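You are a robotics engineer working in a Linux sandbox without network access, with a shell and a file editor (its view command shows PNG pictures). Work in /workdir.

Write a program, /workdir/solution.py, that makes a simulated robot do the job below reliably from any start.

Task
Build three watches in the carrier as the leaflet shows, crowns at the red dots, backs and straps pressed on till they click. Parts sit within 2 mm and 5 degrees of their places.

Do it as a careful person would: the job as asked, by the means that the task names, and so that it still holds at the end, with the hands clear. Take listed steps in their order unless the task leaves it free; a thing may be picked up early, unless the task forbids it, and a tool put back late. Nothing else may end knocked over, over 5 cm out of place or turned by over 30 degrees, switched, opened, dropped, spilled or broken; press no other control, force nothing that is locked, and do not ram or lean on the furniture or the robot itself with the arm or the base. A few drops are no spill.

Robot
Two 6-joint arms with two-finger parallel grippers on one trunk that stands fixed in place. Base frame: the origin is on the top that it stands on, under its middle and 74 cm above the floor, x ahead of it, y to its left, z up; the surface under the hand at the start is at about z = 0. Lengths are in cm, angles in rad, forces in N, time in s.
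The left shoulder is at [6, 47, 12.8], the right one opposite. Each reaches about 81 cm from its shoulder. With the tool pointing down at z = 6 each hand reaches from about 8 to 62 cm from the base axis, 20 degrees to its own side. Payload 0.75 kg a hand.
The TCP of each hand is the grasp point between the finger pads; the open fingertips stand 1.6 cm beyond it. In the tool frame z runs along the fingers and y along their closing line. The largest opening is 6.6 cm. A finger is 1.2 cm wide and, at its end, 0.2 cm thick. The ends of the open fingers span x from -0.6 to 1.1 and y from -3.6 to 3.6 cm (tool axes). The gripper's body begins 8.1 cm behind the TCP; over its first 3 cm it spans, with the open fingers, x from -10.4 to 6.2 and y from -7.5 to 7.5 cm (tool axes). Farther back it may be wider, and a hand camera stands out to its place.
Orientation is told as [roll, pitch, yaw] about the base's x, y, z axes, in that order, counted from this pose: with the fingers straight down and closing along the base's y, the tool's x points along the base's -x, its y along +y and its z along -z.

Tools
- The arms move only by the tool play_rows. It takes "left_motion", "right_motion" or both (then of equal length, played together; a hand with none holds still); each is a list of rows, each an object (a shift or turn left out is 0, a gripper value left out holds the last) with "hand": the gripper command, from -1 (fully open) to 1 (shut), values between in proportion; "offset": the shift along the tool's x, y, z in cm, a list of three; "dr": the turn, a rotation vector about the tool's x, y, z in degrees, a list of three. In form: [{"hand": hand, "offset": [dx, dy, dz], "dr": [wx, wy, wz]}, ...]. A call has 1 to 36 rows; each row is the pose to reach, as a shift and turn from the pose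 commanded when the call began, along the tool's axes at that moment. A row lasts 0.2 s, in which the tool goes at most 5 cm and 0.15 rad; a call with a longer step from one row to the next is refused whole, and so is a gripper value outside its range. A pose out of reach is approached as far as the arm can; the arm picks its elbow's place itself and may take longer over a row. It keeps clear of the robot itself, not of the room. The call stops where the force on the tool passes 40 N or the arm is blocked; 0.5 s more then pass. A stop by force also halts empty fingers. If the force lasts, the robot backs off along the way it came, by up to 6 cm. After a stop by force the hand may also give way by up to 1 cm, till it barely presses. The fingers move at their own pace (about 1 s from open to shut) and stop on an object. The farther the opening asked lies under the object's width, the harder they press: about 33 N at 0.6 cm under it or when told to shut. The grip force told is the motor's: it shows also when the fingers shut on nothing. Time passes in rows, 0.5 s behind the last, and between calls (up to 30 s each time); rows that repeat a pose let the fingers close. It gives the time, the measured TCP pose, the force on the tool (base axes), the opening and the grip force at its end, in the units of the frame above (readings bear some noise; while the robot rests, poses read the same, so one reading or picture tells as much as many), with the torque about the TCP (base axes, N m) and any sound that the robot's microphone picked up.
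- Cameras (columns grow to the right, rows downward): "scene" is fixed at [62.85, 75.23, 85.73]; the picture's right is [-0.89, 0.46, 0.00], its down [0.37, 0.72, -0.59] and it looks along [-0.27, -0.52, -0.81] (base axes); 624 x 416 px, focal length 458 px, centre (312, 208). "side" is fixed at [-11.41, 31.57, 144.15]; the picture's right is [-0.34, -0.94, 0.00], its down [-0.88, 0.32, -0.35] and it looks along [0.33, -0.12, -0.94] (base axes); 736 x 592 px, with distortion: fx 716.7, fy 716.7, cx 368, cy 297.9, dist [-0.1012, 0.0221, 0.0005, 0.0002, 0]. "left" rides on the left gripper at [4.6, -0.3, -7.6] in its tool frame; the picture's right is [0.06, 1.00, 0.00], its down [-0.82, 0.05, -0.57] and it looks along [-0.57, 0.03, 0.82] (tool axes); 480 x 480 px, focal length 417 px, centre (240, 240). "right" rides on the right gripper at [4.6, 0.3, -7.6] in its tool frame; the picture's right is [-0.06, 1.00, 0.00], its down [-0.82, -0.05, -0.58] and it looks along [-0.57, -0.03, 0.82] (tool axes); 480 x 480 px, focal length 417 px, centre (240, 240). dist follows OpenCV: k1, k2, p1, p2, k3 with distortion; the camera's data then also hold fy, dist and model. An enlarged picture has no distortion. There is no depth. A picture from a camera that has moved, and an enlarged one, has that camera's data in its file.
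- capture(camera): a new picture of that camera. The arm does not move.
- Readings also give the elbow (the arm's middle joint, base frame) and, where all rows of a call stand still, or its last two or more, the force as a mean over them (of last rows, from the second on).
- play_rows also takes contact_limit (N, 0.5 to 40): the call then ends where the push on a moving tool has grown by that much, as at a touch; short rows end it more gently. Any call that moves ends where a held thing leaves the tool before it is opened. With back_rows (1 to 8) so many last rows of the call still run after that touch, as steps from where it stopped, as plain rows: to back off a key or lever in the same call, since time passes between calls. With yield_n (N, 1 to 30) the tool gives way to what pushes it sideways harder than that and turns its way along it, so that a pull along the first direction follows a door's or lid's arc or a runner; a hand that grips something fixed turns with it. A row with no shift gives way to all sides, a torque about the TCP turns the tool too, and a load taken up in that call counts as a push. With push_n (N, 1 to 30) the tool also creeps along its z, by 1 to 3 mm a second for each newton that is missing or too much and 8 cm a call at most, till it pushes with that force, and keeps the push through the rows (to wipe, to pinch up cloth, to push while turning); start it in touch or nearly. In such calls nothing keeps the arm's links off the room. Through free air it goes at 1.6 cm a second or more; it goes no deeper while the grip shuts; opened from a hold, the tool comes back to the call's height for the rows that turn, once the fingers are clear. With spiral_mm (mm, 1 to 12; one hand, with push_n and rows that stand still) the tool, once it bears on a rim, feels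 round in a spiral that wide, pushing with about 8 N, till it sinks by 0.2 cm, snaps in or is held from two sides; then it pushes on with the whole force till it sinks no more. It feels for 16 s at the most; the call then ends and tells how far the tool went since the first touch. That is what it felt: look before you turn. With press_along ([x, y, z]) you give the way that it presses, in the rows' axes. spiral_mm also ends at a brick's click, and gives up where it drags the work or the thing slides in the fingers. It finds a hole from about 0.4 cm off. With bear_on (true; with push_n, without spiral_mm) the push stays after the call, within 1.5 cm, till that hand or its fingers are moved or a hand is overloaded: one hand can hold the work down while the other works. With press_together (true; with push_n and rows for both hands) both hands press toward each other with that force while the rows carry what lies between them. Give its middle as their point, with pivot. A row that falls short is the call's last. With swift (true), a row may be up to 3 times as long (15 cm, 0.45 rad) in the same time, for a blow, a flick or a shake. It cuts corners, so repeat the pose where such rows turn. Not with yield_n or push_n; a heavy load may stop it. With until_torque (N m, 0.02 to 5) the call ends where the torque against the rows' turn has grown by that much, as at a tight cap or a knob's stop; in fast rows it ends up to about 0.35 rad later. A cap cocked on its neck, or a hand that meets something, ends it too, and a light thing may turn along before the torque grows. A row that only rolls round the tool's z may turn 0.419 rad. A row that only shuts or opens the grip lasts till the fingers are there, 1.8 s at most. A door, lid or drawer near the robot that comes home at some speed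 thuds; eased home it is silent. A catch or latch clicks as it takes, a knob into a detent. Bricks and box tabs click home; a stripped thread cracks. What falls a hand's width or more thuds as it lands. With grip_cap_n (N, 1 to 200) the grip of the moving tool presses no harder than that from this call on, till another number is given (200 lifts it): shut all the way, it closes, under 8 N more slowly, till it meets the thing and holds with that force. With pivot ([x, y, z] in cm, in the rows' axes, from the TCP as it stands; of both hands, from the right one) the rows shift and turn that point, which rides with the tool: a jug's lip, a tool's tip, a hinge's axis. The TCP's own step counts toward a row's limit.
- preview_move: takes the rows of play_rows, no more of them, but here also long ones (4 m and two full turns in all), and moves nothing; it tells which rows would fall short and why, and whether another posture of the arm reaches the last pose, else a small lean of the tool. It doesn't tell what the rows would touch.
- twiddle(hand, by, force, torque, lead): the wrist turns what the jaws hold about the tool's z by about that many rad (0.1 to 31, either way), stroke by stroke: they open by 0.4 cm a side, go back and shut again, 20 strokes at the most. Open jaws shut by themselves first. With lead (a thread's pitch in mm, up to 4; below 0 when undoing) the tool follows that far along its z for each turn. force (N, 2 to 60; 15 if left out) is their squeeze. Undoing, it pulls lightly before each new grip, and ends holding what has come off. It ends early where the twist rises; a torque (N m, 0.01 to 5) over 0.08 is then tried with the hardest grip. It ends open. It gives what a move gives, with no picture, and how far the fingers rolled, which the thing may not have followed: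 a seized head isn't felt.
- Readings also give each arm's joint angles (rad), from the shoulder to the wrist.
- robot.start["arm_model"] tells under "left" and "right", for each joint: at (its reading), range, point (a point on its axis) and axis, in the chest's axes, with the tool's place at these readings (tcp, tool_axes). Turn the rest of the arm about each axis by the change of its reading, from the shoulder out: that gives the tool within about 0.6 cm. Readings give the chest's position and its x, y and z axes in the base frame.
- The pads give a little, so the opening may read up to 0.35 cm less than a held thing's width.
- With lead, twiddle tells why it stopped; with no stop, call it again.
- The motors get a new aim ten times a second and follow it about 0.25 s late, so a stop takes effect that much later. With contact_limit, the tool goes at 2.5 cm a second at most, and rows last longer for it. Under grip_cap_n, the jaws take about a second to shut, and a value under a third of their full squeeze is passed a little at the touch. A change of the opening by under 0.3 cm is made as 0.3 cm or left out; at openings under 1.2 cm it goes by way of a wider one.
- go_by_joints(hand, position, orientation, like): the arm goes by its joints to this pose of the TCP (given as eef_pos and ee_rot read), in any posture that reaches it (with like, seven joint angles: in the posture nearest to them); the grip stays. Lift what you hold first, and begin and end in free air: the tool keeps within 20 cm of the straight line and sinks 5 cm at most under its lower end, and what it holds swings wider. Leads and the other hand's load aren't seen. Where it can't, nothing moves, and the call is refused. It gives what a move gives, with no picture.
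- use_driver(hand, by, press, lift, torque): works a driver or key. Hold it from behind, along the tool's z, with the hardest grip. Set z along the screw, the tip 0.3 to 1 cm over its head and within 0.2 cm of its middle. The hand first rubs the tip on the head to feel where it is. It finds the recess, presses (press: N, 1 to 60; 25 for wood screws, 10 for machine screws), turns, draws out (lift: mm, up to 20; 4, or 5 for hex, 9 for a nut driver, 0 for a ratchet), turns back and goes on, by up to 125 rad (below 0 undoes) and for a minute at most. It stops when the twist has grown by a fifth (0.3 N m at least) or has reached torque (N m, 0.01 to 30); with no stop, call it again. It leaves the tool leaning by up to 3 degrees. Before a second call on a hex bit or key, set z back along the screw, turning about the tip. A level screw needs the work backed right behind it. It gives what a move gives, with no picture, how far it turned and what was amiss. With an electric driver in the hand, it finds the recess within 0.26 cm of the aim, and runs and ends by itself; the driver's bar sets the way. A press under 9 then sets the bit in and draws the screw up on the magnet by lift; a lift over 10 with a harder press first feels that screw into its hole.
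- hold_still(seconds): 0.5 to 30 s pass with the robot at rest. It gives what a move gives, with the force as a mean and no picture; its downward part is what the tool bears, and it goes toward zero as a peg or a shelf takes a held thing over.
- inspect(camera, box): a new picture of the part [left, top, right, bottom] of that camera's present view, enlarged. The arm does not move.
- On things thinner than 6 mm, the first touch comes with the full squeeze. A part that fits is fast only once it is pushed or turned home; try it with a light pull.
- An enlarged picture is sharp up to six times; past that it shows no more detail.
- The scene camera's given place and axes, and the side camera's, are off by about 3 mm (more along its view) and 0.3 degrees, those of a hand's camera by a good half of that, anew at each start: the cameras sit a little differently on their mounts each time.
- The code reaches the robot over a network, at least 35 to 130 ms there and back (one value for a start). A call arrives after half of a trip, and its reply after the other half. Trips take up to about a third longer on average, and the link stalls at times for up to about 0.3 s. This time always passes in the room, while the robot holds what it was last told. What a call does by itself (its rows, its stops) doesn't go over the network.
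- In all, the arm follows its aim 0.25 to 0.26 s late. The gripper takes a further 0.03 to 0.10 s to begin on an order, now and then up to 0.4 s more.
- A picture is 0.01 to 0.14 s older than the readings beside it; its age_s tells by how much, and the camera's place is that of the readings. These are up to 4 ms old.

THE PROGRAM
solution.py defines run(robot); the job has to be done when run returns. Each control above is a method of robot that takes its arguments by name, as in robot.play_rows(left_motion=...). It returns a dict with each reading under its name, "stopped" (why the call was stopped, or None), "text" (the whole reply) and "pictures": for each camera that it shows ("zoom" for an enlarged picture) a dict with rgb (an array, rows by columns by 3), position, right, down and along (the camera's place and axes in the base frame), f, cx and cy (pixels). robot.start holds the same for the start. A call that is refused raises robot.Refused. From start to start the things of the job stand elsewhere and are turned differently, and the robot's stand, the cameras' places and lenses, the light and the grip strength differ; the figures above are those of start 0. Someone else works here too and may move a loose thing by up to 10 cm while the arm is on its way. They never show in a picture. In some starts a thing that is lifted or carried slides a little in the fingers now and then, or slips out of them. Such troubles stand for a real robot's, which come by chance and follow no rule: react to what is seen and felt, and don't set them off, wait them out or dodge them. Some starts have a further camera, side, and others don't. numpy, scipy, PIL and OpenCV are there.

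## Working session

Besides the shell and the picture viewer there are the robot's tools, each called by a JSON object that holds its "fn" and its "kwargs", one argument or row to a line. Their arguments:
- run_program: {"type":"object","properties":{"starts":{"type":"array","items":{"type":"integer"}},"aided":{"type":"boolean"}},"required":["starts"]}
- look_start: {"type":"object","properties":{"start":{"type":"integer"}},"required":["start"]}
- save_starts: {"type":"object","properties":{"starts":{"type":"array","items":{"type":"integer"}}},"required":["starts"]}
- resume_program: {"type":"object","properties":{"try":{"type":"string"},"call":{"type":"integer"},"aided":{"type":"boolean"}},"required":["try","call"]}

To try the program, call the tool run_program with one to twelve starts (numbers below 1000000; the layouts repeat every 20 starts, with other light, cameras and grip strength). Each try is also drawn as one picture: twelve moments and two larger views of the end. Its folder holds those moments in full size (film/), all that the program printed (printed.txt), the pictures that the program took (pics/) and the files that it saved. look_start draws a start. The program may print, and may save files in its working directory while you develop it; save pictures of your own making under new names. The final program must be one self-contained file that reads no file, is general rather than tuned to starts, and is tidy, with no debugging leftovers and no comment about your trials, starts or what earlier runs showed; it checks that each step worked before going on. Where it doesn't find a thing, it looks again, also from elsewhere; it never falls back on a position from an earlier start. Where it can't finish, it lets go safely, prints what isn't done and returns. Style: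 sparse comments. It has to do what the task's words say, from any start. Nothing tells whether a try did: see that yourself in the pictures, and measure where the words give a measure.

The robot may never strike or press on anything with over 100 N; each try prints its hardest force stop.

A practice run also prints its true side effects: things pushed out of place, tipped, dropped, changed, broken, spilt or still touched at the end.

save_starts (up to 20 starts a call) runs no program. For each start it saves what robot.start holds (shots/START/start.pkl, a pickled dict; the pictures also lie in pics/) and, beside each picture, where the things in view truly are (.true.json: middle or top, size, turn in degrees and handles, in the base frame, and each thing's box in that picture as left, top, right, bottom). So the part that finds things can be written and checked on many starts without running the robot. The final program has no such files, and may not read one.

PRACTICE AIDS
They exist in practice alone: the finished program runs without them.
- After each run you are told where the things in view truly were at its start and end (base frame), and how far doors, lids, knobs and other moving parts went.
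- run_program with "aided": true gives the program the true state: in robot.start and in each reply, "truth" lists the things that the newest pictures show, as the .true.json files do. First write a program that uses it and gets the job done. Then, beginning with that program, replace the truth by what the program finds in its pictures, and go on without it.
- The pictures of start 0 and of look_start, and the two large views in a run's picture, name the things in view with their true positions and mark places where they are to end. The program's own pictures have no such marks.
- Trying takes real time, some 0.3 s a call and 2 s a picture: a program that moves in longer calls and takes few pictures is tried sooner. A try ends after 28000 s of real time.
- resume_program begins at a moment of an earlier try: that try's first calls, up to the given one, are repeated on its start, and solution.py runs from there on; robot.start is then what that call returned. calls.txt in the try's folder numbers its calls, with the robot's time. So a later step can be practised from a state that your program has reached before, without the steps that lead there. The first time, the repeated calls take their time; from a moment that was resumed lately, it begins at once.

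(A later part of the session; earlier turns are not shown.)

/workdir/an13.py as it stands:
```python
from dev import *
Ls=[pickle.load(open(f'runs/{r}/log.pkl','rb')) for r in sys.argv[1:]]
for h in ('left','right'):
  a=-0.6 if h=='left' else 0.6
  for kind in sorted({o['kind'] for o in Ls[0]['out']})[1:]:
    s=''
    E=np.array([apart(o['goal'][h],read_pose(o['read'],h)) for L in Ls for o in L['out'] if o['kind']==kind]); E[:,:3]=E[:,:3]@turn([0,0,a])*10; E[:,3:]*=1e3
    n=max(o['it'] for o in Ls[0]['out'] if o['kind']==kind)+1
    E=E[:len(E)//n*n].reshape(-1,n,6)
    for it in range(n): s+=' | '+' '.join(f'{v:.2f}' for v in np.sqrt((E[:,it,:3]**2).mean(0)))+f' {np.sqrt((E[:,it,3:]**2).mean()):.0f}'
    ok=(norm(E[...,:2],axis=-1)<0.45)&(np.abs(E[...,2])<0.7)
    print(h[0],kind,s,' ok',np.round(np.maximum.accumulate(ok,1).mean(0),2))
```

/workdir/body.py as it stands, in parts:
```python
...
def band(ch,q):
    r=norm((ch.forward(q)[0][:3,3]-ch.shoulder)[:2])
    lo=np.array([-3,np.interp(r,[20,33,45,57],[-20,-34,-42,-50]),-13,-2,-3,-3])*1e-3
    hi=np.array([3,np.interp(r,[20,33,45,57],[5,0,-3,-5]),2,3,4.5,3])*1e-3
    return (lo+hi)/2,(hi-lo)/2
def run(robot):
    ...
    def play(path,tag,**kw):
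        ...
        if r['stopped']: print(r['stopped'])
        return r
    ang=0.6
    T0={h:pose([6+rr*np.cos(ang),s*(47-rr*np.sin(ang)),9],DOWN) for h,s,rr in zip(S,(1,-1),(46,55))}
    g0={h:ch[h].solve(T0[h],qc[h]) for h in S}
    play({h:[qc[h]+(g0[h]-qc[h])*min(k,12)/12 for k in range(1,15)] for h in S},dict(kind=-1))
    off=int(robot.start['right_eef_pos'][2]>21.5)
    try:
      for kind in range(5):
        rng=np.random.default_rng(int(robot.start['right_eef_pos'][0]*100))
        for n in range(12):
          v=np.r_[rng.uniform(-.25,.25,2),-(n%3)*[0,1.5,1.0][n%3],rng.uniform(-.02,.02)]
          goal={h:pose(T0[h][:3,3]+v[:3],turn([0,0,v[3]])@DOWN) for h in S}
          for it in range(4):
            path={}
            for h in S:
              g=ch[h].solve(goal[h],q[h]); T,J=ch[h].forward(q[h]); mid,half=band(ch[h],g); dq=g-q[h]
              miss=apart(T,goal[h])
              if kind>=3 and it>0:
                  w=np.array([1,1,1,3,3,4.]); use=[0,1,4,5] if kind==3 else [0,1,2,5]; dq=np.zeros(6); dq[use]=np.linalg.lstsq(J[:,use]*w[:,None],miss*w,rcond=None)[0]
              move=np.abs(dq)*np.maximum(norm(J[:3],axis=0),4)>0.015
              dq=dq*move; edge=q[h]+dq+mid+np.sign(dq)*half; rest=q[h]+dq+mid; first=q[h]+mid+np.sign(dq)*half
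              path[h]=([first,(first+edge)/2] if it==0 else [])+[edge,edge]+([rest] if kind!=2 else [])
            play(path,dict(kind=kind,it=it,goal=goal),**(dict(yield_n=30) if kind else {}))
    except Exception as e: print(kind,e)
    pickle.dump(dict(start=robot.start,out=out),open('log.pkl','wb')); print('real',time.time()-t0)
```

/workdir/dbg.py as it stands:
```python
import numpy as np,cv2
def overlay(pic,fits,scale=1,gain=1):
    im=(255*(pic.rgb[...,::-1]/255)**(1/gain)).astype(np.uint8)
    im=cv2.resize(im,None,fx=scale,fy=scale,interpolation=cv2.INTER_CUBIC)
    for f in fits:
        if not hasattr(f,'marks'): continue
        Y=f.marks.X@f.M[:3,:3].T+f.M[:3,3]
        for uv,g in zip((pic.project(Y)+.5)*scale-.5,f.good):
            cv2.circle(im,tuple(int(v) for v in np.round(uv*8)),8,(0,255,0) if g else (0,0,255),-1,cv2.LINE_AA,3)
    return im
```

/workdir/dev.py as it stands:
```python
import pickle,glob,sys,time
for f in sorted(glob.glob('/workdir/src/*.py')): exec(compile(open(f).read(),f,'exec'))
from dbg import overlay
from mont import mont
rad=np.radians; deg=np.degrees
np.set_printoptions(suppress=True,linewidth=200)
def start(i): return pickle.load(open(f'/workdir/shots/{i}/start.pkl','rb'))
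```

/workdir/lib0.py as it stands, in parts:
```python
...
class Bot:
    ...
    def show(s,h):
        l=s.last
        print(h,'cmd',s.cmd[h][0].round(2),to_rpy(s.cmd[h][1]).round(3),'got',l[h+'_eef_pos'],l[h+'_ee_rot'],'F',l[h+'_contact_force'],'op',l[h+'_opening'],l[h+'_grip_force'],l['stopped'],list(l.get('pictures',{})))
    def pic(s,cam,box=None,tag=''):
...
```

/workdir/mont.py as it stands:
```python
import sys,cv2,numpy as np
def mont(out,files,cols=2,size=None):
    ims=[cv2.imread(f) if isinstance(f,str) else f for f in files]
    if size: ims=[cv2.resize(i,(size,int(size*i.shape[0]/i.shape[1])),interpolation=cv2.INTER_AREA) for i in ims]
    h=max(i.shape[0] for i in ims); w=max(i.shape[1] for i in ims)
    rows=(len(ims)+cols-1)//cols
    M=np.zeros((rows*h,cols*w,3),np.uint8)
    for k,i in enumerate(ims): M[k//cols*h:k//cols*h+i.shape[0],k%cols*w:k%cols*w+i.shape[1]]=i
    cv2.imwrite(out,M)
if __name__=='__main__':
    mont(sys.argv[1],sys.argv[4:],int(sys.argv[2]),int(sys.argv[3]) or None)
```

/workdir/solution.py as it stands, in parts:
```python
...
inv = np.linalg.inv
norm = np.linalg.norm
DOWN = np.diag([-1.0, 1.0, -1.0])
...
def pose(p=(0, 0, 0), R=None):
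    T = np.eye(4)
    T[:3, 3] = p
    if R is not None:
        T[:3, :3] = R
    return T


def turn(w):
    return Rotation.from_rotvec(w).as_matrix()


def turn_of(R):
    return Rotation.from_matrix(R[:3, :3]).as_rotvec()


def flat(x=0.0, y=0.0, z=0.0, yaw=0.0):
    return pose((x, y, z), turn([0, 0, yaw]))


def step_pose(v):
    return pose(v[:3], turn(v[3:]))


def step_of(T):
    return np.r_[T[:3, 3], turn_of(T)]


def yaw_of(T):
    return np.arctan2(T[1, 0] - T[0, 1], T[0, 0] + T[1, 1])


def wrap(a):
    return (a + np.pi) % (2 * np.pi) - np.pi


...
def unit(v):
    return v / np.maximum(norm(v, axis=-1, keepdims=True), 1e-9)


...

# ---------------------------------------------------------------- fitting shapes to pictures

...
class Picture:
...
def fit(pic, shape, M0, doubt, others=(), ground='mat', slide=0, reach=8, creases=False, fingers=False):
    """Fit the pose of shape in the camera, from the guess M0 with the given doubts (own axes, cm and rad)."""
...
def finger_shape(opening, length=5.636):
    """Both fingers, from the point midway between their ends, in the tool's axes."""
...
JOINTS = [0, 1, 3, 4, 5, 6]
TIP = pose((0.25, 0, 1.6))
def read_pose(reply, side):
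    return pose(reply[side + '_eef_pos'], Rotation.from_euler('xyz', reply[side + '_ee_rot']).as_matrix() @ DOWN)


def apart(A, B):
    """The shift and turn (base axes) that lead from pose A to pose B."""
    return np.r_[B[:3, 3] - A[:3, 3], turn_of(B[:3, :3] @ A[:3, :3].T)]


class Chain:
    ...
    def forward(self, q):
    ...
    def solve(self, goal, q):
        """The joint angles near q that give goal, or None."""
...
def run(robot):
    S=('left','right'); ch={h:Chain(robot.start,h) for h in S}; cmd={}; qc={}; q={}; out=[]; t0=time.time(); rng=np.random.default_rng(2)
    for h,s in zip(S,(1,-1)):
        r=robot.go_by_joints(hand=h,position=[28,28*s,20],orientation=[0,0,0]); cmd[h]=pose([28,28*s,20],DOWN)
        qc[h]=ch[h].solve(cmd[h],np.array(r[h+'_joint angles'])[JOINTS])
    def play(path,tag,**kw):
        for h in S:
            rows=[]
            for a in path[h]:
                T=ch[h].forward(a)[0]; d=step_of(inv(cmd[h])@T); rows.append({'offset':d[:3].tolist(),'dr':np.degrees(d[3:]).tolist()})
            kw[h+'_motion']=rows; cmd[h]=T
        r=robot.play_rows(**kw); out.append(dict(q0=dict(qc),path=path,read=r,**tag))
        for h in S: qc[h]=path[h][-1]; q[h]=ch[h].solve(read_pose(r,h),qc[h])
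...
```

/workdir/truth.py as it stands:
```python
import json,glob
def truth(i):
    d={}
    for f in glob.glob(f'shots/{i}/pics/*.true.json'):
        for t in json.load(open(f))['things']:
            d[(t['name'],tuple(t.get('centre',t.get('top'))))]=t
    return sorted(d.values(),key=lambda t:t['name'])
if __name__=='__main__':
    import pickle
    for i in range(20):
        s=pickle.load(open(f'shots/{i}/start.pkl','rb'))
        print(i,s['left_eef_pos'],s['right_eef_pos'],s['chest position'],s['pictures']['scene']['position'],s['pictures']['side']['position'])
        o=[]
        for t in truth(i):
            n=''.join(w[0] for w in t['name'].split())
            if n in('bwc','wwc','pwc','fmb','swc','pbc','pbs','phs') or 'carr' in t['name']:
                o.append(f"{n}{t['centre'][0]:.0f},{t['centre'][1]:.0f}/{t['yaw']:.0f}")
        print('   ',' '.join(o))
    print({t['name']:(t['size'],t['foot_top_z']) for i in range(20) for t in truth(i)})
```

View /workdir/v/a.png

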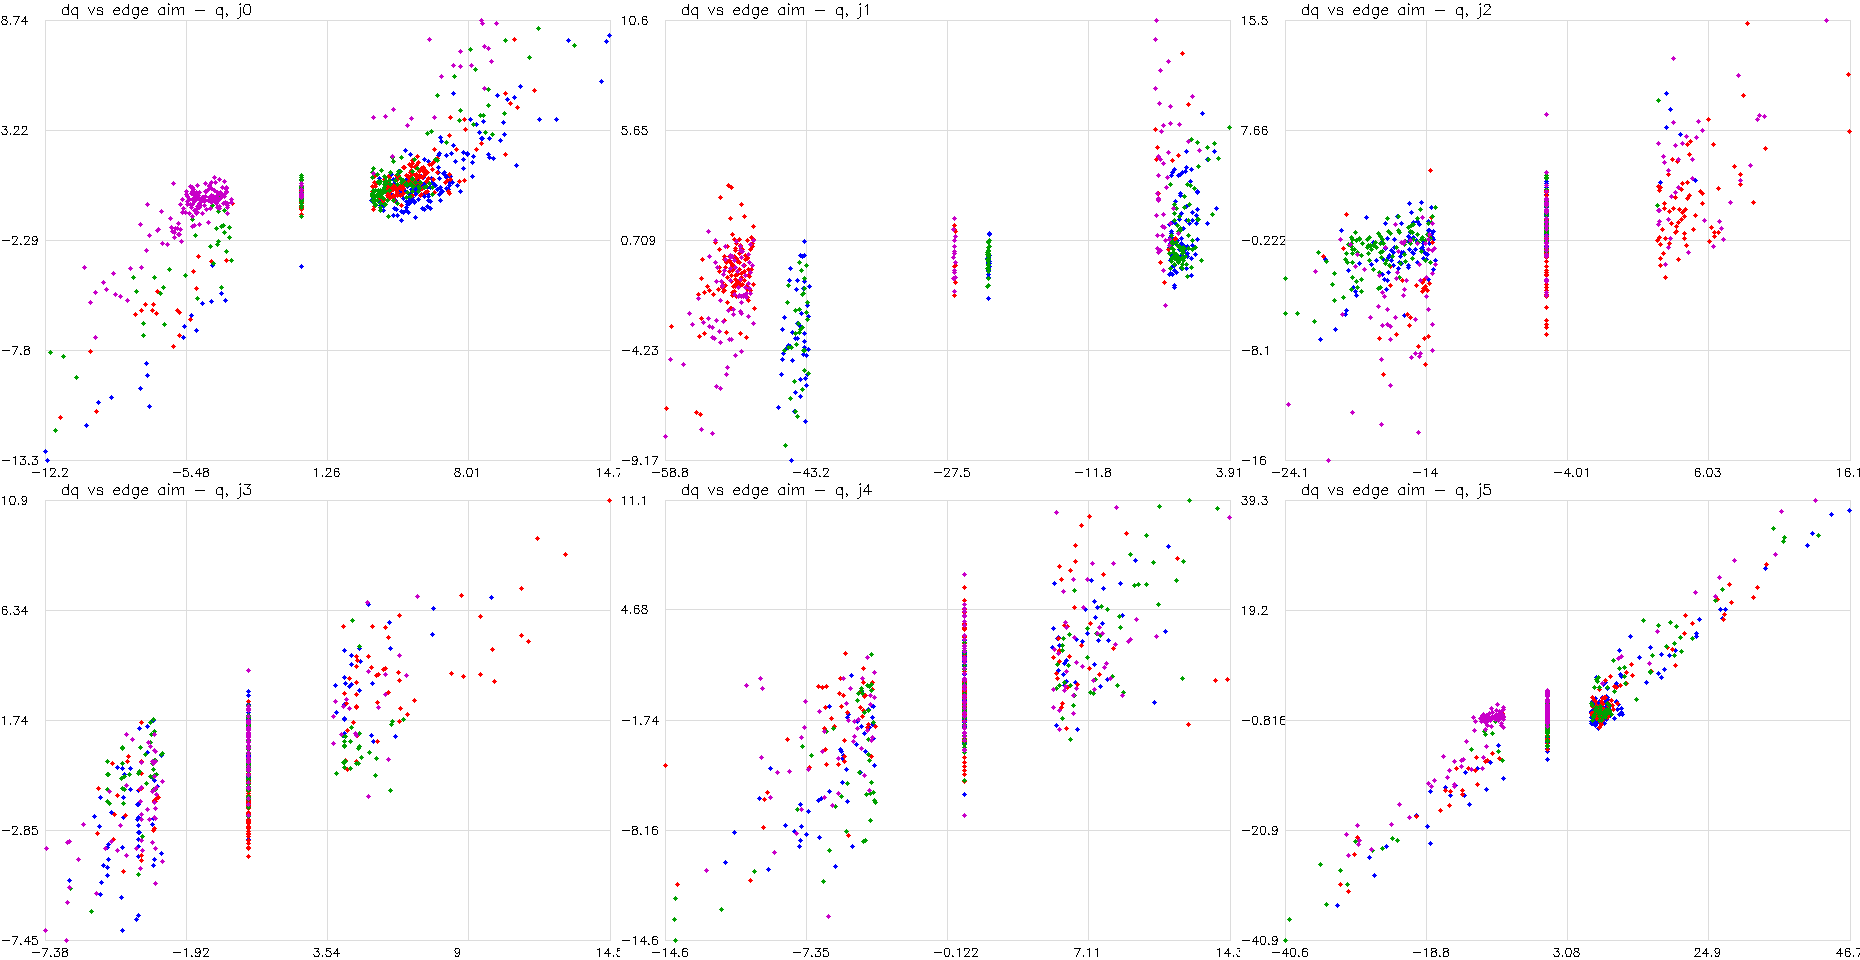

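```bash
cd /workdir; python - <<'E'
s=open('body.py').read()
a=s.index("      for kind in range(5):"); b=s.index("    except Exception")
s=s[:a]+'''      for kind in range(4):
        rng=np.random.default_rng(int(robot.start['right_eef_pos'][0]*100)); adj={h:np.zeros((2,6)) for h in S}
        for n in range(15):
          v=np.r_[rng.uniform(-.25,.25,2),-(n%3)*[0,1.5,1.0][n%3],rng.uniform(-.02,.02)]
          goal={h:pose(T0[h][:3,3]+v[:3],turn([0,0,v[3]])@DOWN) for h in S}
          for it in range(4):
            path={}; want={}
            for h in S:
              g=ch[h].solve(goal[h],q[h]); T,J=ch[h].forward(q[h]); mid,half=band(ch[h],g); dq=g-q[h]
              mid=mid+adj[h].mean(0); half=half+(adj[h][1]-adj[h][0])/2
              miss=apart(T,goal[h])
              if it>0:
                  w=np.array([1,1,1,.3,.3,4.]); use=[0,1,4,5]; dq=np.zeros(6); dq[use]=np.linalg.lstsq(J[:,use]*w[:,None],miss*w,rcond=None)[0]
              move=np.abs(dq)*np.maximum(norm(J[:3],axis=0),3)>np.array([.02,.04,.02,.02,.02,.02])
              dq=dq*move; edge=q[h]+dq+mid+np.sign(dq)*half; rest=q[h]+dq+mid; first=q[h]+mid+np.sign(dq)*half
              if kind%2:
                  keep=np.clip(qc[h],q[h]+mid-half*.5,q[h]+mid+half*.5); edge=np.where(move,edge,keep); first=np.where(move,first,keep)
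              path[h]=[first]+([(first+edge)/2] if it==0 else [])+[edge]+([edge,rest] if kind%2==0 else [])
              want[h]=q[h]+dq,np.sign(dq)
            play(path,dict(kind=kind,it=it,goal=goal),**(dict(yield_n=30) if kind>1 else {}))
            for h in S:
              err=np.clip(want[h][0]-q[h],-.006,.006)
              adj[h][0]+=err*np.where(want[h][1]<0,.3,.08*(want[h][1]>0)); adj[h][1]+=err*np.where(want[h][1]>0,.3,.08*(want[h][1]<0))
        print(kind,[np.round(adj[h]*1e3).astype(int).tolist() for h in S])
'''+s[b:]
open('body.py','w').write(s)
E
cat src/*.py body.py > solution.py
```

```text
(no output)
```

{"fn": "run_program", "kwargs": {
  "starts": [2,25],
  "aided": true
}}

```text
start 2: the program ran to its end; ended at 303 s after 243 calls; force stops 0; side effects: none; picture: runs/017_start2/film.png
truly, at the start (base frame, cm): black watch case middle [31.7, 29.5, 0.5], turned -97.0 degrees; framed main board middle [51.2, 40.1, 1.5], turned -96.0 degrees; silver watch cell middle [43.6, 41.0, 1.5], turned -96.0 degrees; white watch case middle [25.0, 37.8, 0.5], turned 127.0 degrees; framed main board middle [50.3, 32.7, 1.5], turned -96.0 degrees; silver watch cell middle [42.8, 33.5, 1.5], turned -96.0 degrees; pink watch case middle [16.7, 9.5, 0.5], turned -144.0 degrees; framed main board middle [49.5, 25.2, 1.5], turned -96.0 degrees; silver watch cell middle [41.9, 26.1, 1.5], turned -96.0 degrees; black back cover middle [22.1, -42.5, 1.6], turned -86.0 degrees; black buckle strap middle [34.3, -41.2, 1.4], turned -86.0 degrees; black holed strap middle [35.9, -45.7, 1.3], turned -86.0 degrees; white back cover middle [21.2, -27.6, 1.6], turned -86.0 degrees; white buckle strap middle [33.1, -22.8, 1.4], turned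 -86.0 degrees; white holed strap middle [34.8, -27.3, 1.3], turned -86.0 degrees; pink back cover middle [21.6, -35.0, 1.6], turned -86.0 degrees
truly, at the end (base frame, cm): black watch case middle [31.7, 29.5, 0.5], turned -97.0 degrees; framed main board middle [51.2, 40.1, 1.5], turned -96.0 degrees; silver watch cell middle [43.6, 41.0, 1.5], turned -96.0 degrees; white watch case middle [25.0, 37.8, 0.5], turned 127.0 degrees; framed main board middle [50.3, 32.7, 1.5], turned -96.0 degrees; silver watch cell middle [42.8, 33.5, 1.5], turned -96.0 degrees; pink watch case middle [16.7, 9.5, 0.5], turned -144.0 degrees; framed main board middle [49.5, 25.2, 1.5], turned -96.0 degrees; silver watch cell middle [41.9, 26.1, 1.5], turned -96.0 degrees; black back cover middle [22.1, -42.5, 1.6], turned -86.0 degrees; black buckle strap middle [34.3, -41.2, 1.4], turned -86.0 degrees; black holed strap middle [35.9, -45.7, 1.3], turned -86.0 degrees; white back cover middle [21.2, -27.6, 1.6], turned -86.0 degrees; white buckle strap middle [33.1, -22.8, 1.4], turned -86.0 degrees; white holed strap middle [34.8, -27.3, 1.3], turned -86.0 degrees; pink back cover middle [21.6, -35.0, 1.6], turned -86.0 degrees
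0 [[[1, 2, 1, 1, -3, 1], [-1, -2, 1, 0, 2, 0]], [[0, -4, 4, 0, -1, 0], [1, -6, 2, -1, -7, -1]]]
1 [[[2, 2, -3, 0, -4, 3], [1, -2, 0, 0, 0, 2]], [[0, -3, 2, -1, -2, -2], [0, -3, 0, -2, -1, 0]]]
2 [[[1, 2, -3, 2, 1, 0], [-1, 0, -3, 1, 2, 0]], [[2, -4, -1, 0, 1, 0], [2, -4, -1, -1, -1, 3]]]
3 [[[0, 5, -4, 1, 0, -1], [-1, 1, -5, 0, 2, 2]], [[2, -4, -1, 1, -1, 0], [2, -5, 2, 0, 0, 2]]]
real 137.0186150074005

start 25: the program ran to its end; ended at 318 s after 243 calls; force stops 0; side effects: none; picture: runs/017_start25/film.png
truly, at the start (base frame, cm): black watch case middle [30.9, 50.4, 0.5], turned 108.0 degrees; framed main board middle [41.9, 35.4, 1.5], turned -82.0 degrees; silver watch cell middle [34.4, 34.3, 1.5], turned -82.0 degrees; white watch case middle [26.1, 21.3, 0.5], turned 179.0 degrees; framed main board middle [42.9, 27.9, 1.5], turned -82.0 degrees; silver watch cell middle [35.4, 26.9, 1.5], turned -82.0 degrees; pink watch case middle [21.3, 33.3, 0.5], turned -114.0 degrees; framed main board middle [44.0, 20.5, 1.5], turned -82.0 degrees; silver watch cell middle [36.4, 19.5, 1.5], turned -82.0 degrees; black back cover middle [23.1, -43.4, 1.6], turned -78.0 degrees; black buckle strap middle [35.0, -40.3, 1.4], turned -78.0 degrees; black holed strap middle [37.2, -44.5, 1.3], turned -78.0 degrees; white back cover middle [20.0, -28.7, 1.6], turned -78.0 degrees; white buckle strap middle [31.2, -22.3, 1.4], turned -78.0 degrees; white holed strap middle [33.4, -26.5, 1.3], turned -78.0 degrees; pink back cover middle [21.6, -36.1, 1.6], turned -78.0 degrees
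truly, at the end (base frame, cm): black watch case middle [30.9, 50.4, 0.5], turned 108.0 degrees; framed main board middle [41.9, 35.4, 1.5], turned -82.0 degrees; silver watch cell middle [34.4, 34.3, 1.5], turned -82.0 degrees; white watch case middle [26.1, 21.3, 0.5], turned 179.0 degrees; framed main board middle [42.9, 27.9, 1.5], turned -82.0 degrees; silver watch cell middle [35.4, 26.9, 1.5], turned -82.0 degrees; pink watch case middle [21.3, 33.3, 0.5], turned -114.0 degrees; framed main board middle [44.0, 20.5, 1.5], turned -82.0 degrees; silver watch cell middle [36.4, 19.5, 1.5], turned -82.0 degrees; black back cover middle [23.1, -43.4, 1.6], turned -78.0 degrees; black buckle strap middle [35.0, -40.3, 1.4], turned -78.0 degrees; black holed strap middle [37.2, -44.5, 1.3], turned -78.0 degrees; white back cover middle [20.0, -28.7, 1.6], turned -78.0 degrees; white buckle strap middle [31.2, -22.3, 1.4], turned -78.0 degrees; white holed strap middle [33.4, -26.5, 1.3], turned -78.0 degrees; pink back cover middle [21.6, -36.1, 1.6], turned -78.0 degrees
0 [[[1, 2, -3, 1, -1, 0], [0, -2, 0, 0, 1, -1]], [[0, 1, -2, 1, 1, -1], [0, -3, -2, -1, -2, 0]]]
1 [[[1, 2, -3, 1, -4, 0], [0, -4, 3, 1, -4, 0]], [[0, -1, -2, 1, -4, -2], [-1, -3, 0, 1, -3, 1]]]
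2 [[[0, -3, 2, 0, -2, 0], [-1, -6, 5, 0, -3, 2]], [[0, 2, -3, 1, -4, 0], [1, -1, -4, 0, -3, 1]]]
3 [[[-1, -3, 3, 3, -3, -3], [-2, -6, 6, 1, -4, 0]], [[-1, 3, -1, 1, -3, -1], [0, 2, -5, 0, -1, 3]]]
real 143.88913440704346
```

```bash
cd /workdir; python an13.py 017_start2 017_start25
```

```text
l 0  | 0.86 0.70 0.82 2 | 0.40 0.42 0.66 3 | 0.38 0.38 0.43 3 | 0.37 0.40 0.37 3  ok [0.07 0.37 0.53 0.73]
l 1  | 0.67 0.58 0.89 3 | 0.83 0.43 1.11 4 | 0.53 0.52 0.69 4 | 0.59 0.44 0.89 4  ok [0.07 0.17 0.33 0.47]
l 2  | 0.68 0.39 0.68 2 | 0.50 0.38 0.60 3 | 0.44 0.41 0.56 3 | 0.35 0.33 0.59 3  ok [0.17 0.47 0.57 0.73]
l 3  | 0.66 0.62 0.84 3 | 0.56 0.34 0.74 3 | 0.45 0.31 0.76 4 | 0.58 0.29 0.58 4  ok [0.13 0.4  0.53 0.63]
r 0  | 0.72 0.74 1.54 3 | 0.62 0.51 1.20 3 | 0.48 0.42 1.25 3 | 0.41 0.44 1.17 4  ok [0.1  0.23 0.47 0.7 ]
r 1  | 0.82 0.69 1.27 3 | 0.67 0.53 1.33 4 | 0.65 0.41 1.11 4 | 0.64 0.50 1.06 4  ok [0.03 0.13 0.33 0.4 ]
r 2  | 0.47 0.55 1.37 2 | 0.47 0.54 1.17 3 | 0.46 0.35 0.99 3 | 0.41 0.26 0.99 3  ok [0.1  0.23 0.47 0.57]
r 3  | 0.75 0.72 1.16 3 | 0.66 0.55 1.13 3 | 0.49 0.47 1.21 3 | 0.46 0.31 0.90 3  ok [0.07 0.13 0.27 0.43]
```

```bash
cd /workdir; python -c "
from mont import mont
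mont('v/a.png',[f'shots/{i}/pics/000_{c}.png' for i,c in ((0,'left'),(0,'right'),(7,'left'),(11,'right'))],4,480)"; python - <<'E'
from truth import truth
import numpy as np
for i in range(20):
    T=truth(i); o=[]
    for t in T:
        if 'case' in t['name']: o.append(f"{t['name'][0]} {t['centre'][0]:.0f},{t['centre'][1]:.0f}/{t['yaw']:.0f}")
    R=np.array([t['centre'][:2] for t in T if t['name'].split()[-1] in('cover','strap')]); Lf=np.array([t['centre'][:2] for t in T if t['name'].split()[-1] in('board','cell')])
    B=np.array([t['centre'][:2] for t in T if t['name'].split()[-1] in('cover',)])
    print(i,' | '.join(o),' R',len(R),R.min(0),R.max(0),'rmin %.0f'%np.hypot(*(B-[6,-47]).T).min(),' L',len(Lf),Lf.min(0),Lf.max(0),'rmax %.0f'%np.hypot(*(Lf-[6,47]).T).max())
E
```

```text
0 b 33,29/-119 | p 31,44/101 | w 38,59/56  R 7 [ 19.3 -34.5] [ 37.4 -12. ] rmin 25  L 6 [42.3 29.4] [51.3 45. ] rmax 48
1 b 30,16/62 | p 18,33/-53 | w 21,20/-115  R 7 [ 27.  -56.5] [ 42.9 -33.7] rmin 21  L 6 [42.5 10. ] [50.2 25.1] rmax 58
2 b 32,30/-97 | p 17,10/-144 | w 25,38/127  R 7 [ 21.2 -45.7] [ 35.9 -22.8] rmin 17  L 6 [41.9 25.2] [51.2 41. ] rmax 49
3 b 40,39/13 | p 16,24/-62 | w 16,-5/157  R 7 [ 23.5 -55.7] [ 41.8 -33. ] rmin 18  L 6 [40.6  8.7] [49.6 24.4] rmax 58
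4 b 26,27/-66 | p 21,36/59 | w 28,18/87  R 7 [ 28.9 -43.5] [ 44.5 -20.6] rmin 25  L 6 [38.6 20.2] [48.4 36.2] rmax 50
5 b 31,50/108 | p 21,33/-114 | w 26,21/179  R 7 [ 20.  -44.5] [ 37.2 -22.3] rmin 17  L 6 [34.4 19.5] [44.  35.4] rmax 46
6 b 22,32/137 | p 28,40/-86 | w 26,21/130  R 7 [ 23.  -41.4] [ 41.3 -19.6] rmin 22  L 6 [41.  18.8] [49.9 34.4] rmax 52
7 b 10,30/-82 | p 56,32/-54 | w 20,38/-42  R 7 [ 21.3 -32.3] [36.1 -9.3] rmin 25  L 6 [31.9 36.6] [39.5 51.6] rmax 35
8 b 30,38/144 | p 49,44/96 | w 25,19/163  R 7 [ 26.4 -48.3] [ 46.6 -25.9] rmin 24  L 6 [42.5 13.7] [50.3 28.8] rmax 55
9 b 60,35/127 | p 29,41/-128 | w 44,46/-19  R 7 [ 23.8 -48.2] [ 42.9 -25.3] rmin 20  L 6 [41.  20.6] [49.7 36.1] rmax 50
10 b 19,26/-119 | p 31,35/-137 | w 32,22/77  R 7 [ 26.2 -42.8] [ 42.2 -20. ] rmin 23  L 6 [42.5 20.2] [50.4 35.3] rmax 52
11 b 8,22/-19 | p 35,48/146 | w 17,20/-46  R 7 [ 17.5 -40.9] [ 35.7 -19.2] rmin 17  L 6 [30.4 21.3] [38.5 36.6] rmax 41
12 b 35,49/101 | p 24,37/-90 | w 17,28/-38  R 7 [ 24.5 -40.2] [ 38.5 -17.2] rmin 22  L 6 [37.  23.8] [44.7 38.9] rmax 45
13 b 36,40/70 | p 22,31/132 | w 14,-3/-13  R 7 [ 25.5 -57. ] [ 43.  -34.7] rmin 20  L 6 [38.5  9.4] [47.9 25.2] rmax 55
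14 b 12,25/-114 | p 21,36/64 | w 30,49/66  R 7 [ 22.4 -36. ] [ 37.6 -13.2] rmin 22  L 6 [31.2 24. ] [39.1 39.1] rmax 40
15 b 30,34/-156 | p 15,20/177 | w 46,38/-9  R 7 [ 22.8 -54. ] [ 39.5 -31.6] rmin 18  L 6 [39.2  9.7] [49.5 25.8] rmax 55
16 b 28,34/-93 | p 19,36/12 | w 29,20/161  R 7 [ 25.9 -44.3] [ 42.4 -21.6] rmin 22  L 6 [39.1 22.3] [49.7 38.6] rmax 47
17 b 25,20/-174 | p 34,37/-168 | w 26,31/-25  R 7 [ 26.6 -47.2] [ 45.8 -24.2] rmin 23  L 6 [42.3 18.5] [50.9 34. ] rmax 52
18 b 13,31/-150 | p 16,11/-52 | w 57,37/138  R 7 [ 25.7 -45.6] [ 43.7 -23.1] rmin 22  L 6 [36.  21.4] [45.3 37.2] rmax 45
19 b 28,23/172 | p 28,40/-44 | w 16,24/91  R 7 [ 26.5 -45.2] [ 42.1 -22.5] rmin 23  L 6 [38.4 23. ] [46.5 38.3] rmax 47
```

View /workdir/v/a.png

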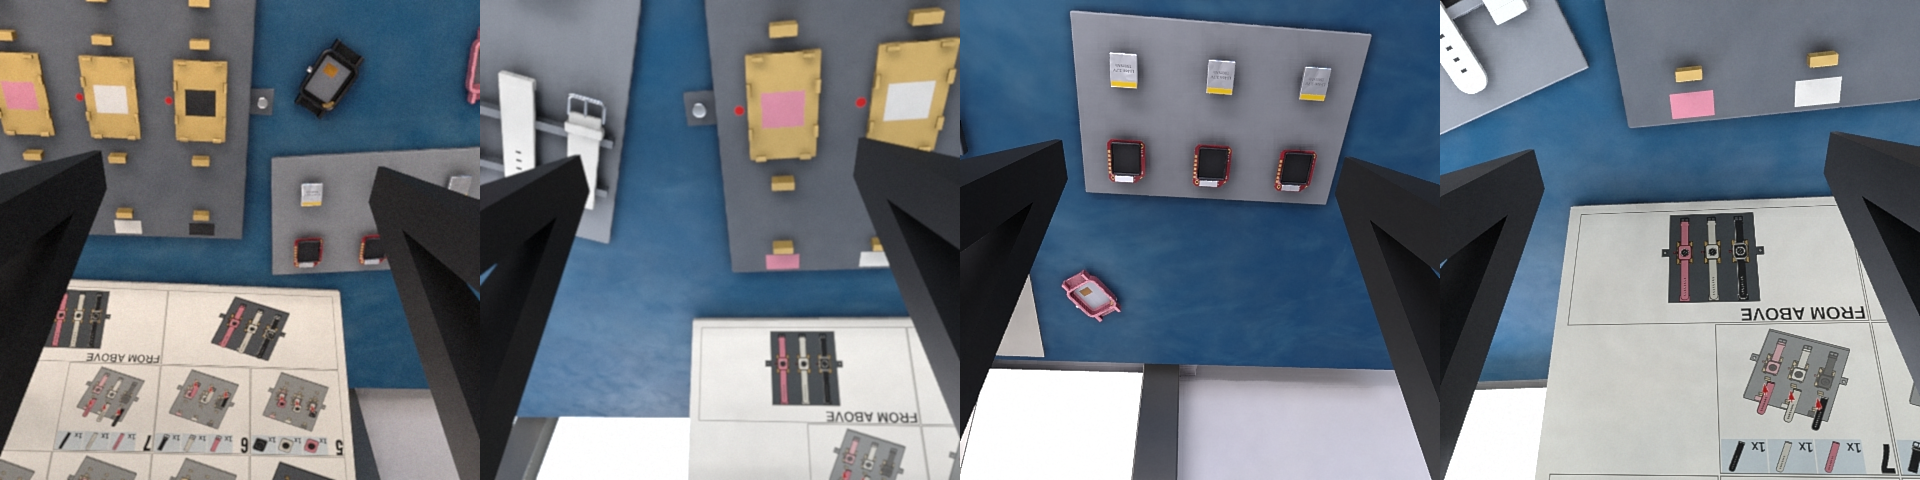

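```bash
cd /workdir; cat > src/e_arm.py <<'E'


class Trouble(Exception):
    """A step did not work."""


def lifted(T, height):
    return pose((0, 0, height)) @ T


def upright(x, y, z, yaw=0.0):
    return flat(x, y, z, yaw) @ pose(R=DOWN)


class Arm:
    """One arm. Its hand pose is that of the point between the fingertips, levelled by what its camera has seen."""

    def __init__(self, robot, side):
        self.robot, self.side = robot, side
        self.sign = 1 if side == 'left' else -1
        self.chain = Chain(robot.start, side)
        self.levels, self.trim = [], np.zeros((2, 6))
        self.sent = self.mount = self.held = self.carrier = None
        self.mounts = []
        self.take(robot.start)

    def take(self, reply):
        self.reply = reply
        self.read = read_pose(reply, self.side)
        joints = np.array(reply[self.side + '_joint angles'])[JOINTS]
        q = self.chain.solve(self.read, joints)
        self.q = joints if q is None else q
        self.opening = reply[self.side + '_opening']
        return reply

    # The readings are off by a tilt and a height that change slowly from place to place.

    def level(self, at):
        if not self.levels:
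            return np.zeros(3)
        known = np.array(self.levels)
        weight = 1 / (((known[:, :2] - at[:2]) ** 2).sum(1) + 1) ** 2
        return weight @ known[:, 2:] / weight.sum()

    def learn(self, hand):
        tip = self.read @ TIP
        slip = turn_of(hand[:3, :3] @ tip[:3, :3].T)
        self.levels = [k for k in self.levels if norm(k[:2] - tip[:2, 3]) > 5]
        self.levels.append(np.r_[tip[:2, 3], slip[:2], hand[2, 3] - tip[2, 3]])

    @property
    def hand(self):
        tip = self.read @ TIP
        a, b, dz = self.level(tip[:3, 3])
        return pose(tip[:3, 3] + [0, 0, dz], turn([a, b, 0]) @ tip[:3, :3])

    def reading_for(self, hand):
        a, b, dz = self.level(hand[:3, 3])
        return pose(hand[:3, 3] - [0, 0, dz], turn([-a, -b, 0]) @ hand[:3, :3]) @ inv(TIP)

    def span(self, T):
        return norm((T[:3, 3] - self.chain.shoulder)[:2])

    def joints_for(self, hand):
        """The joint angles for a hand pose, with the wrist rolled the least from where it is; None if there are none."""
        goal = self.reading_for(hand)
        out = goal[:3, 3] - self.chain.shoulder
        base = -self.sign * np.arctan2(out[1], out[0])
        bend = np.interp(self.span(goal), [15, 35, 50, 58], [0, 1, 2, 3])
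        seed = [base, 0.4 * bend - 0.4, 2.5 - 0.6 * bend, 0, 1.0 + 0.2 * bend,
                wrap(base + self.sign * yaw_of(goal @ pose(R=DOWN)))]
        q = self.chain.solve(goal, seed)
        if q is None:
            return None
        q[5] = wrap(q[5])
        return q if (q > self.chain.limits[:, 0] + 0.03).all() and (q < self.chain.limits[:, 1] - 0.03).all() else None

    def friction(self, q):
        """How far each joint's aim must lead it to slide it down and to slide it up."""
        r = self.span(self.chain.forward(q)[0])
        down = [-2.5, np.interp(r, [20, 33, 45, 57], [-19, -33, -41, -51]), -14, -2, -4, -3]
        up = [3, np.interp(r, [20, 33, 45, 57], [3, -2, -5, -8]), 2, 3, 3, 3]
        return np.array([down, up]) * 1e-3 + self.trim

    def anchor(self):
        """Make the commanded pose a known one; the hand is in free air."""
        goal = lifted(self.read, 1.0)
        self.take(self.robot.go_by_joints(
            hand=self.side, position=goal[:3, 3].tolist(), like=list(self.reply[self.side + '_joint angles']),
            orientation=Rotation.from_matrix(goal[:3, :3] @ DOWN).as_euler('xyz').tolist()))
        self.sent = goal

    def play(self, aims, opening=None, **options):
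        """Play rows through the joint aims."""
        rows, last = [], self.sent
        for T in (self.chain.forward(q)[0] for q in aims):
            step = apart(last, T)
            count = int(max(norm(step[:3]) / 4.8, norm(step[3:]) / 0.145)) + 1
            for k in range(1, count + 1):
                rows.append(pose(last[:3, 3] + step[:3] * k / count, turn(step[3:] * k / count) @ last[:3, :3]))
            last = T
        for k in range(0, len(rows), 36):
            motion = [step_of(inv(self.sent) @ T) for T in rows[k:k + 36]]
            self.sent = rows[k:k + 36][-1]
            self.send(motion, opening, **options)
            if self.reply['stopped']:
                self.sent = None
                break
        return self.reply

    def send(self, steps, opening=None, **options):
        rows = [{'offset': [float(v) for v in s[:3]], 'dr': np.degrees(s[3:]).tolist()} for s in steps]
        if opening is not None:
            rows[0]['hand'] = float(np.clip(1 - opening / 3.3, -1, 1))
        return self.take(self.robot.play_rows(**{self.side + '_motion': rows}, **options))

    def fingers(self, opening, **options):
        self.send([np.zeros(6)] * 2, opening, **options)

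    def follow(self, path, opening=None):
        """Run through the joint angles of path, with the aims led against sag and friction."""
        path = np.vstack([self.q, path])
        lead = np.clip(np.diff(path, axis=0) / 3e-4, -1, 1)
        bands = np.array([self.friction(q) for q in path[1:]])
        aims = path[1:] + bands.mean(1) + lead * (bands[:, 1] - bands[:, 0]) / 2
        self.play([aims[0] - path[1] + path[0], *aims, aims[-1], path[-1] + bands[-1].mean(0)], opening)
        if self.sent is None:
            raise Trouble('the %s arm was stopped: %s' % (self.side, self.reply['stopped']))
        return lead[-1]

    def travel(self, goal, height=7.0, opening=None):
        """Go up to height, across and down to the hand pose goal."""
        end = self.joints_for(goal)
        if end is None:
            raise Trouble('the %s arm cannot reach %s' % (self.side, np.round(goal[:3, 3])))
        if self.sent is None:
            self.anchor()
        here, there = self.read[:3, 3], self.reading_for(goal)[:3, 3]
        up, down = max(0, height - self.hand[2, 3]), max(0, height - goal[2, 3])
        count = int(max(norm(there - here) / 3.0, abs(end[5] - self.q[5]) / 0.1)) + 3
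        across = (1 - np.cos(np.linspace(0, np.pi, count + 1)[1:])) / 4 + np.linspace(0, 0.5, count + 1)[1:]
        plan = [(0, up * s) for s in np.linspace(0, 1, int(np.ceil(up / 2.5)) + 1)[1:]]
        plan += [(s, up + (down - up) * s) for s in across]
        plan += [(1, down * s) for s in np.linspace(1, 0, int(np.ceil(down / 2)) + 1)[1:]]
        path, keep = [], min(self.span(self.read), self.span(goal), 22)
        for s, rise in plan:
            q = self.q + s * (end - self.q)
            T = pose(here + s * (there - here) + [0, 0, rise], self.chain.forward(q)[0][:3, :3])
            out = (T[:3, 3] - self.chain.shoulder) * [1, 1, 0]
            T[:3, 3] += unit(out) * max(0, keep - norm(out))
            found = self.chain.solve(T, q)
            path.append(np.clip(q if found is None else found, *(self.chain.limits + [0.02, -0.02]).T))
        self.follow(path, opening)
        if norm(self.hand[:3, 3] - goal[:3, 3]) > 2.5:
            self.sent = None
            raise Trouble('the %s arm fell short' % self.side)

    def step(self, goal, learn=True):
        """One straight move to the hand pose goal. The elbow, which is coarse, is spared where a slight lean will do."""
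        target = self.reading_for(goal)
        T, J = self.chain.forward(self.q)
        miss = apart(self.read @ TIP, target @ TIP)
        J[:3] += np.cross(J[3:].T, T[:3, :3] @ TIP[:3, 3]).T
        use, weight = [0, 1, 4, 5], np.array([1, 1, 1, 0.3, 0.3, 4])
        change = np.zeros(6)
        change[use] = np.linalg.lstsq(J[:, use] * weight[:, None], miss * weight, rcond=None)[0]
        if norm(miss[:3]) > 0.6 or norm((J @ change - miss)[3:]) > 0.016:
            q = self.chain.solve(target, self.q)
            if q is None:
                raise Trouble('the %s arm cannot reach' % self.side)
            change = q - self.q
        change *= np.abs(change) * np.maximum(norm(J[:3], axis=0), 3) > [0.02, 0.04, 0.02, 0.02, 0.02, 0.02]
        count = int(max(norm(miss[:3]) / 1.0, norm(miss[3:]) / 0.06)) + 1
        end = self.q + change
        lead = self.follow([self.q + change * k / count for k in range(1, count + 1)])
        if learn:
            short = np.clip(end - self.q, -0.005, 0.005)
            self.trim += short * np.where(np.outer([-1, 1], lead) > 0, 0.25, 0.06 * (lead != 0))
            self.trim = np.clip(self.trim, -0.008, 0.008)

    def settle(self, goal, across=0.15, height=0.2, tries=3, learn=True):
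        for k in range(tries + 1):
            miss = apart(self.hand, goal)
            if norm(miss[:2]) < across and abs(miss[2]) < height and norm(miss[3:]) < 0.02:
                return True
            if k < tries:
                self.step(goal, learn)
        return False

    def look(self):
        reply = self.take(self.robot.capture(camera=self.side))
        pic = Picture(reply['pictures'][self.side])
        if len(self.mounts) < 4 and self.held is None and self.opening > 3:
            told = inv(pic.told) @ self.read @ TIP
            found = fit(pic, finger_shape(self.opening), told, [0.3] * 3 + [0.003] * 3, slide=25, reach=11, fingers=True)
            if found.share > 0.6:
                self.mounts.append(step_of(inv(told) @ found.M))
            self.mount = told @ step_pose(np.median(self.mounts, 0)) if self.mounts else told
        pic.eye = self.hand @ inv(self.mount)
        pic.fingers = (finger_shape(self.opening, 8), self.mount)
        return pic
E
cat > body.py <<'E'
import pickle,time
VIEWS={'left':[(29,3,0),(38,20,0),(36,44,0),(17,14,-90),(17,33,-150),(53,42,0),(30,58,40)],'right':[(29,-3,0),(29,-24,0),(30,-47,0)]}
def run(robot):
    t0=time.time(); arms={s:Arm(robot,s) for s in ('left','right')}; out=[]
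    for s in ('right','left'):
        a=arms[s]; a.travel(upright(26,a.sign*42,20),height=min(20,a.hand[2,3]))
    for s in ('left','right'):
        a=arms[s]
        for x,y,w in VIEWS[s]:
            w=np.radians(w); g=upright(x-8.7*np.cos(w),y-8.7*np.sin(w),23,w)
            try: a.travel(g)
            except Trouble as e: print(e); continue
            p=a.look(); p.cache={}; p.rgb=p.rgb.astype(np.uint8); out.append((s,dict(rgb=p.rgb,f=p.f,centre=p.centre,size=p.size,told=p.told,eye=p.eye,mount=a.mount,opening=a.opening)))
            print(s,np.round(apart(g,a.hand),2),np.round(a.mounts[-1:],2),len(a.mounts)) if 0 else 0
        print(s,np.round(a.mounts,2)[:,:3].tolist())
        a.travel(upright(26,a.sign*42,20))
    pickle.dump(out,open('log.pkl','wb')); print('real',time.time()-t0)
E
cat src/*.py body.py > solution.py
python - <<'E'
from dev import *
class R: start=start(0)
for s in ('left','right'):
    a=Arm(R,s)
    print(a.chain.limits.tolist())
    for r in (14,17,25,35,45,52,57,59):
        for z in (1,23):
            q=a.joints_for(upright(6+r*.8,a.sign*(47-r*.6),z,1.0)); print(s,r,z,None if q is None else np.round(q,2),end=' ')
        print()
E
```

```text
[[-3.05433, 3.05433], [-1.81514, 1.22173], [0.03491, 3.10669], [-3.05433, 3.05433], [-1.8326, 2.19911], [-3.05433, 3.05433]]
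left 14 1 [ 0.63 -0.49  2.77  0.    0.86  1.62] left 14 23 [ 0.63 -0.73  2.12  0.    1.75  1.62] 
left 17 1 [ 0.63 -0.36  2.68  0.    0.82  1.63] left 17 23 [ 0.63 -0.62  2.06  0.    1.7   1.63] 
left 25 1 [ 0.63 -0.09  2.42  0.    0.81  1.63] left 25 23 [ 0.63 -0.36  1.88  0.    1.62  1.63] 
left 35 1 [0.64 0.19 2.05 0.   0.9  1.63] left 35 23 [ 0.64 -0.03  1.55  0.    1.62  1.64] 
left 45 1 [0.64 0.46 1.61 0.   1.07 1.64] left 45 23 [0.64 0.34 1.05 0.   1.75 1.64] 
left 52 1 [0.64 0.69 1.21 0.   1.24 1.64] left 52 23 None 
left 57 1 [0.64 0.91 0.8  0.   1.43 1.64] left 57 23 None 
left 59 1 [0.64 1.05 0.52 0.   1.57 1.64] left 59 23 None 
[[-3.05433, 3.05433], [-1.81514, 1.22173], [0.03491, 3.10669], [-3.05433, 3.05433], [-1.8326, 2.19911], [-3.05433, 3.05433]]
right 14 1 [ 0.65 -0.48  2.76 -0.    0.86 -0.35] right 14 23 [ 0.65 -0.72  2.11 -0.    1.75 -0.35] 
right 17 1 [ 0.65 -0.35  2.67 -0.    0.82 -0.35] right 17 23 [ 0.65 -0.62  2.06 -0.    1.7  -0.35] 
right 25 1 [ 0.65 -0.08  2.41 -0.    0.81 -0.35] right 25 23 [ 0.65 -0.35  1.87 -0.    1.62 -0.35] 
right 35 1 [ 0.65  0.19  2.04 -0.    0.91 -0.35] right 35 23 [ 0.65 -0.02  1.54 -0.    1.63 -0.35] 
right 45 1 [ 0.64  0.47  1.6  -0.    1.07 -0.36] right 45 23 [ 0.64  0.34  1.04 -0.    1.76 -0.36] 
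right 52 1 [ 0.64  0.69  1.2  -0.    1.25 -0.36] right 52 23 None 
right 57 1 [ 0.64  0.92  0.78 -0.    1.45 -0.36] right 57 23 None 
right 59 1 [ 0.64  1.08  0.47 -0.    1.6  -0.36] right 59 23 None 
```

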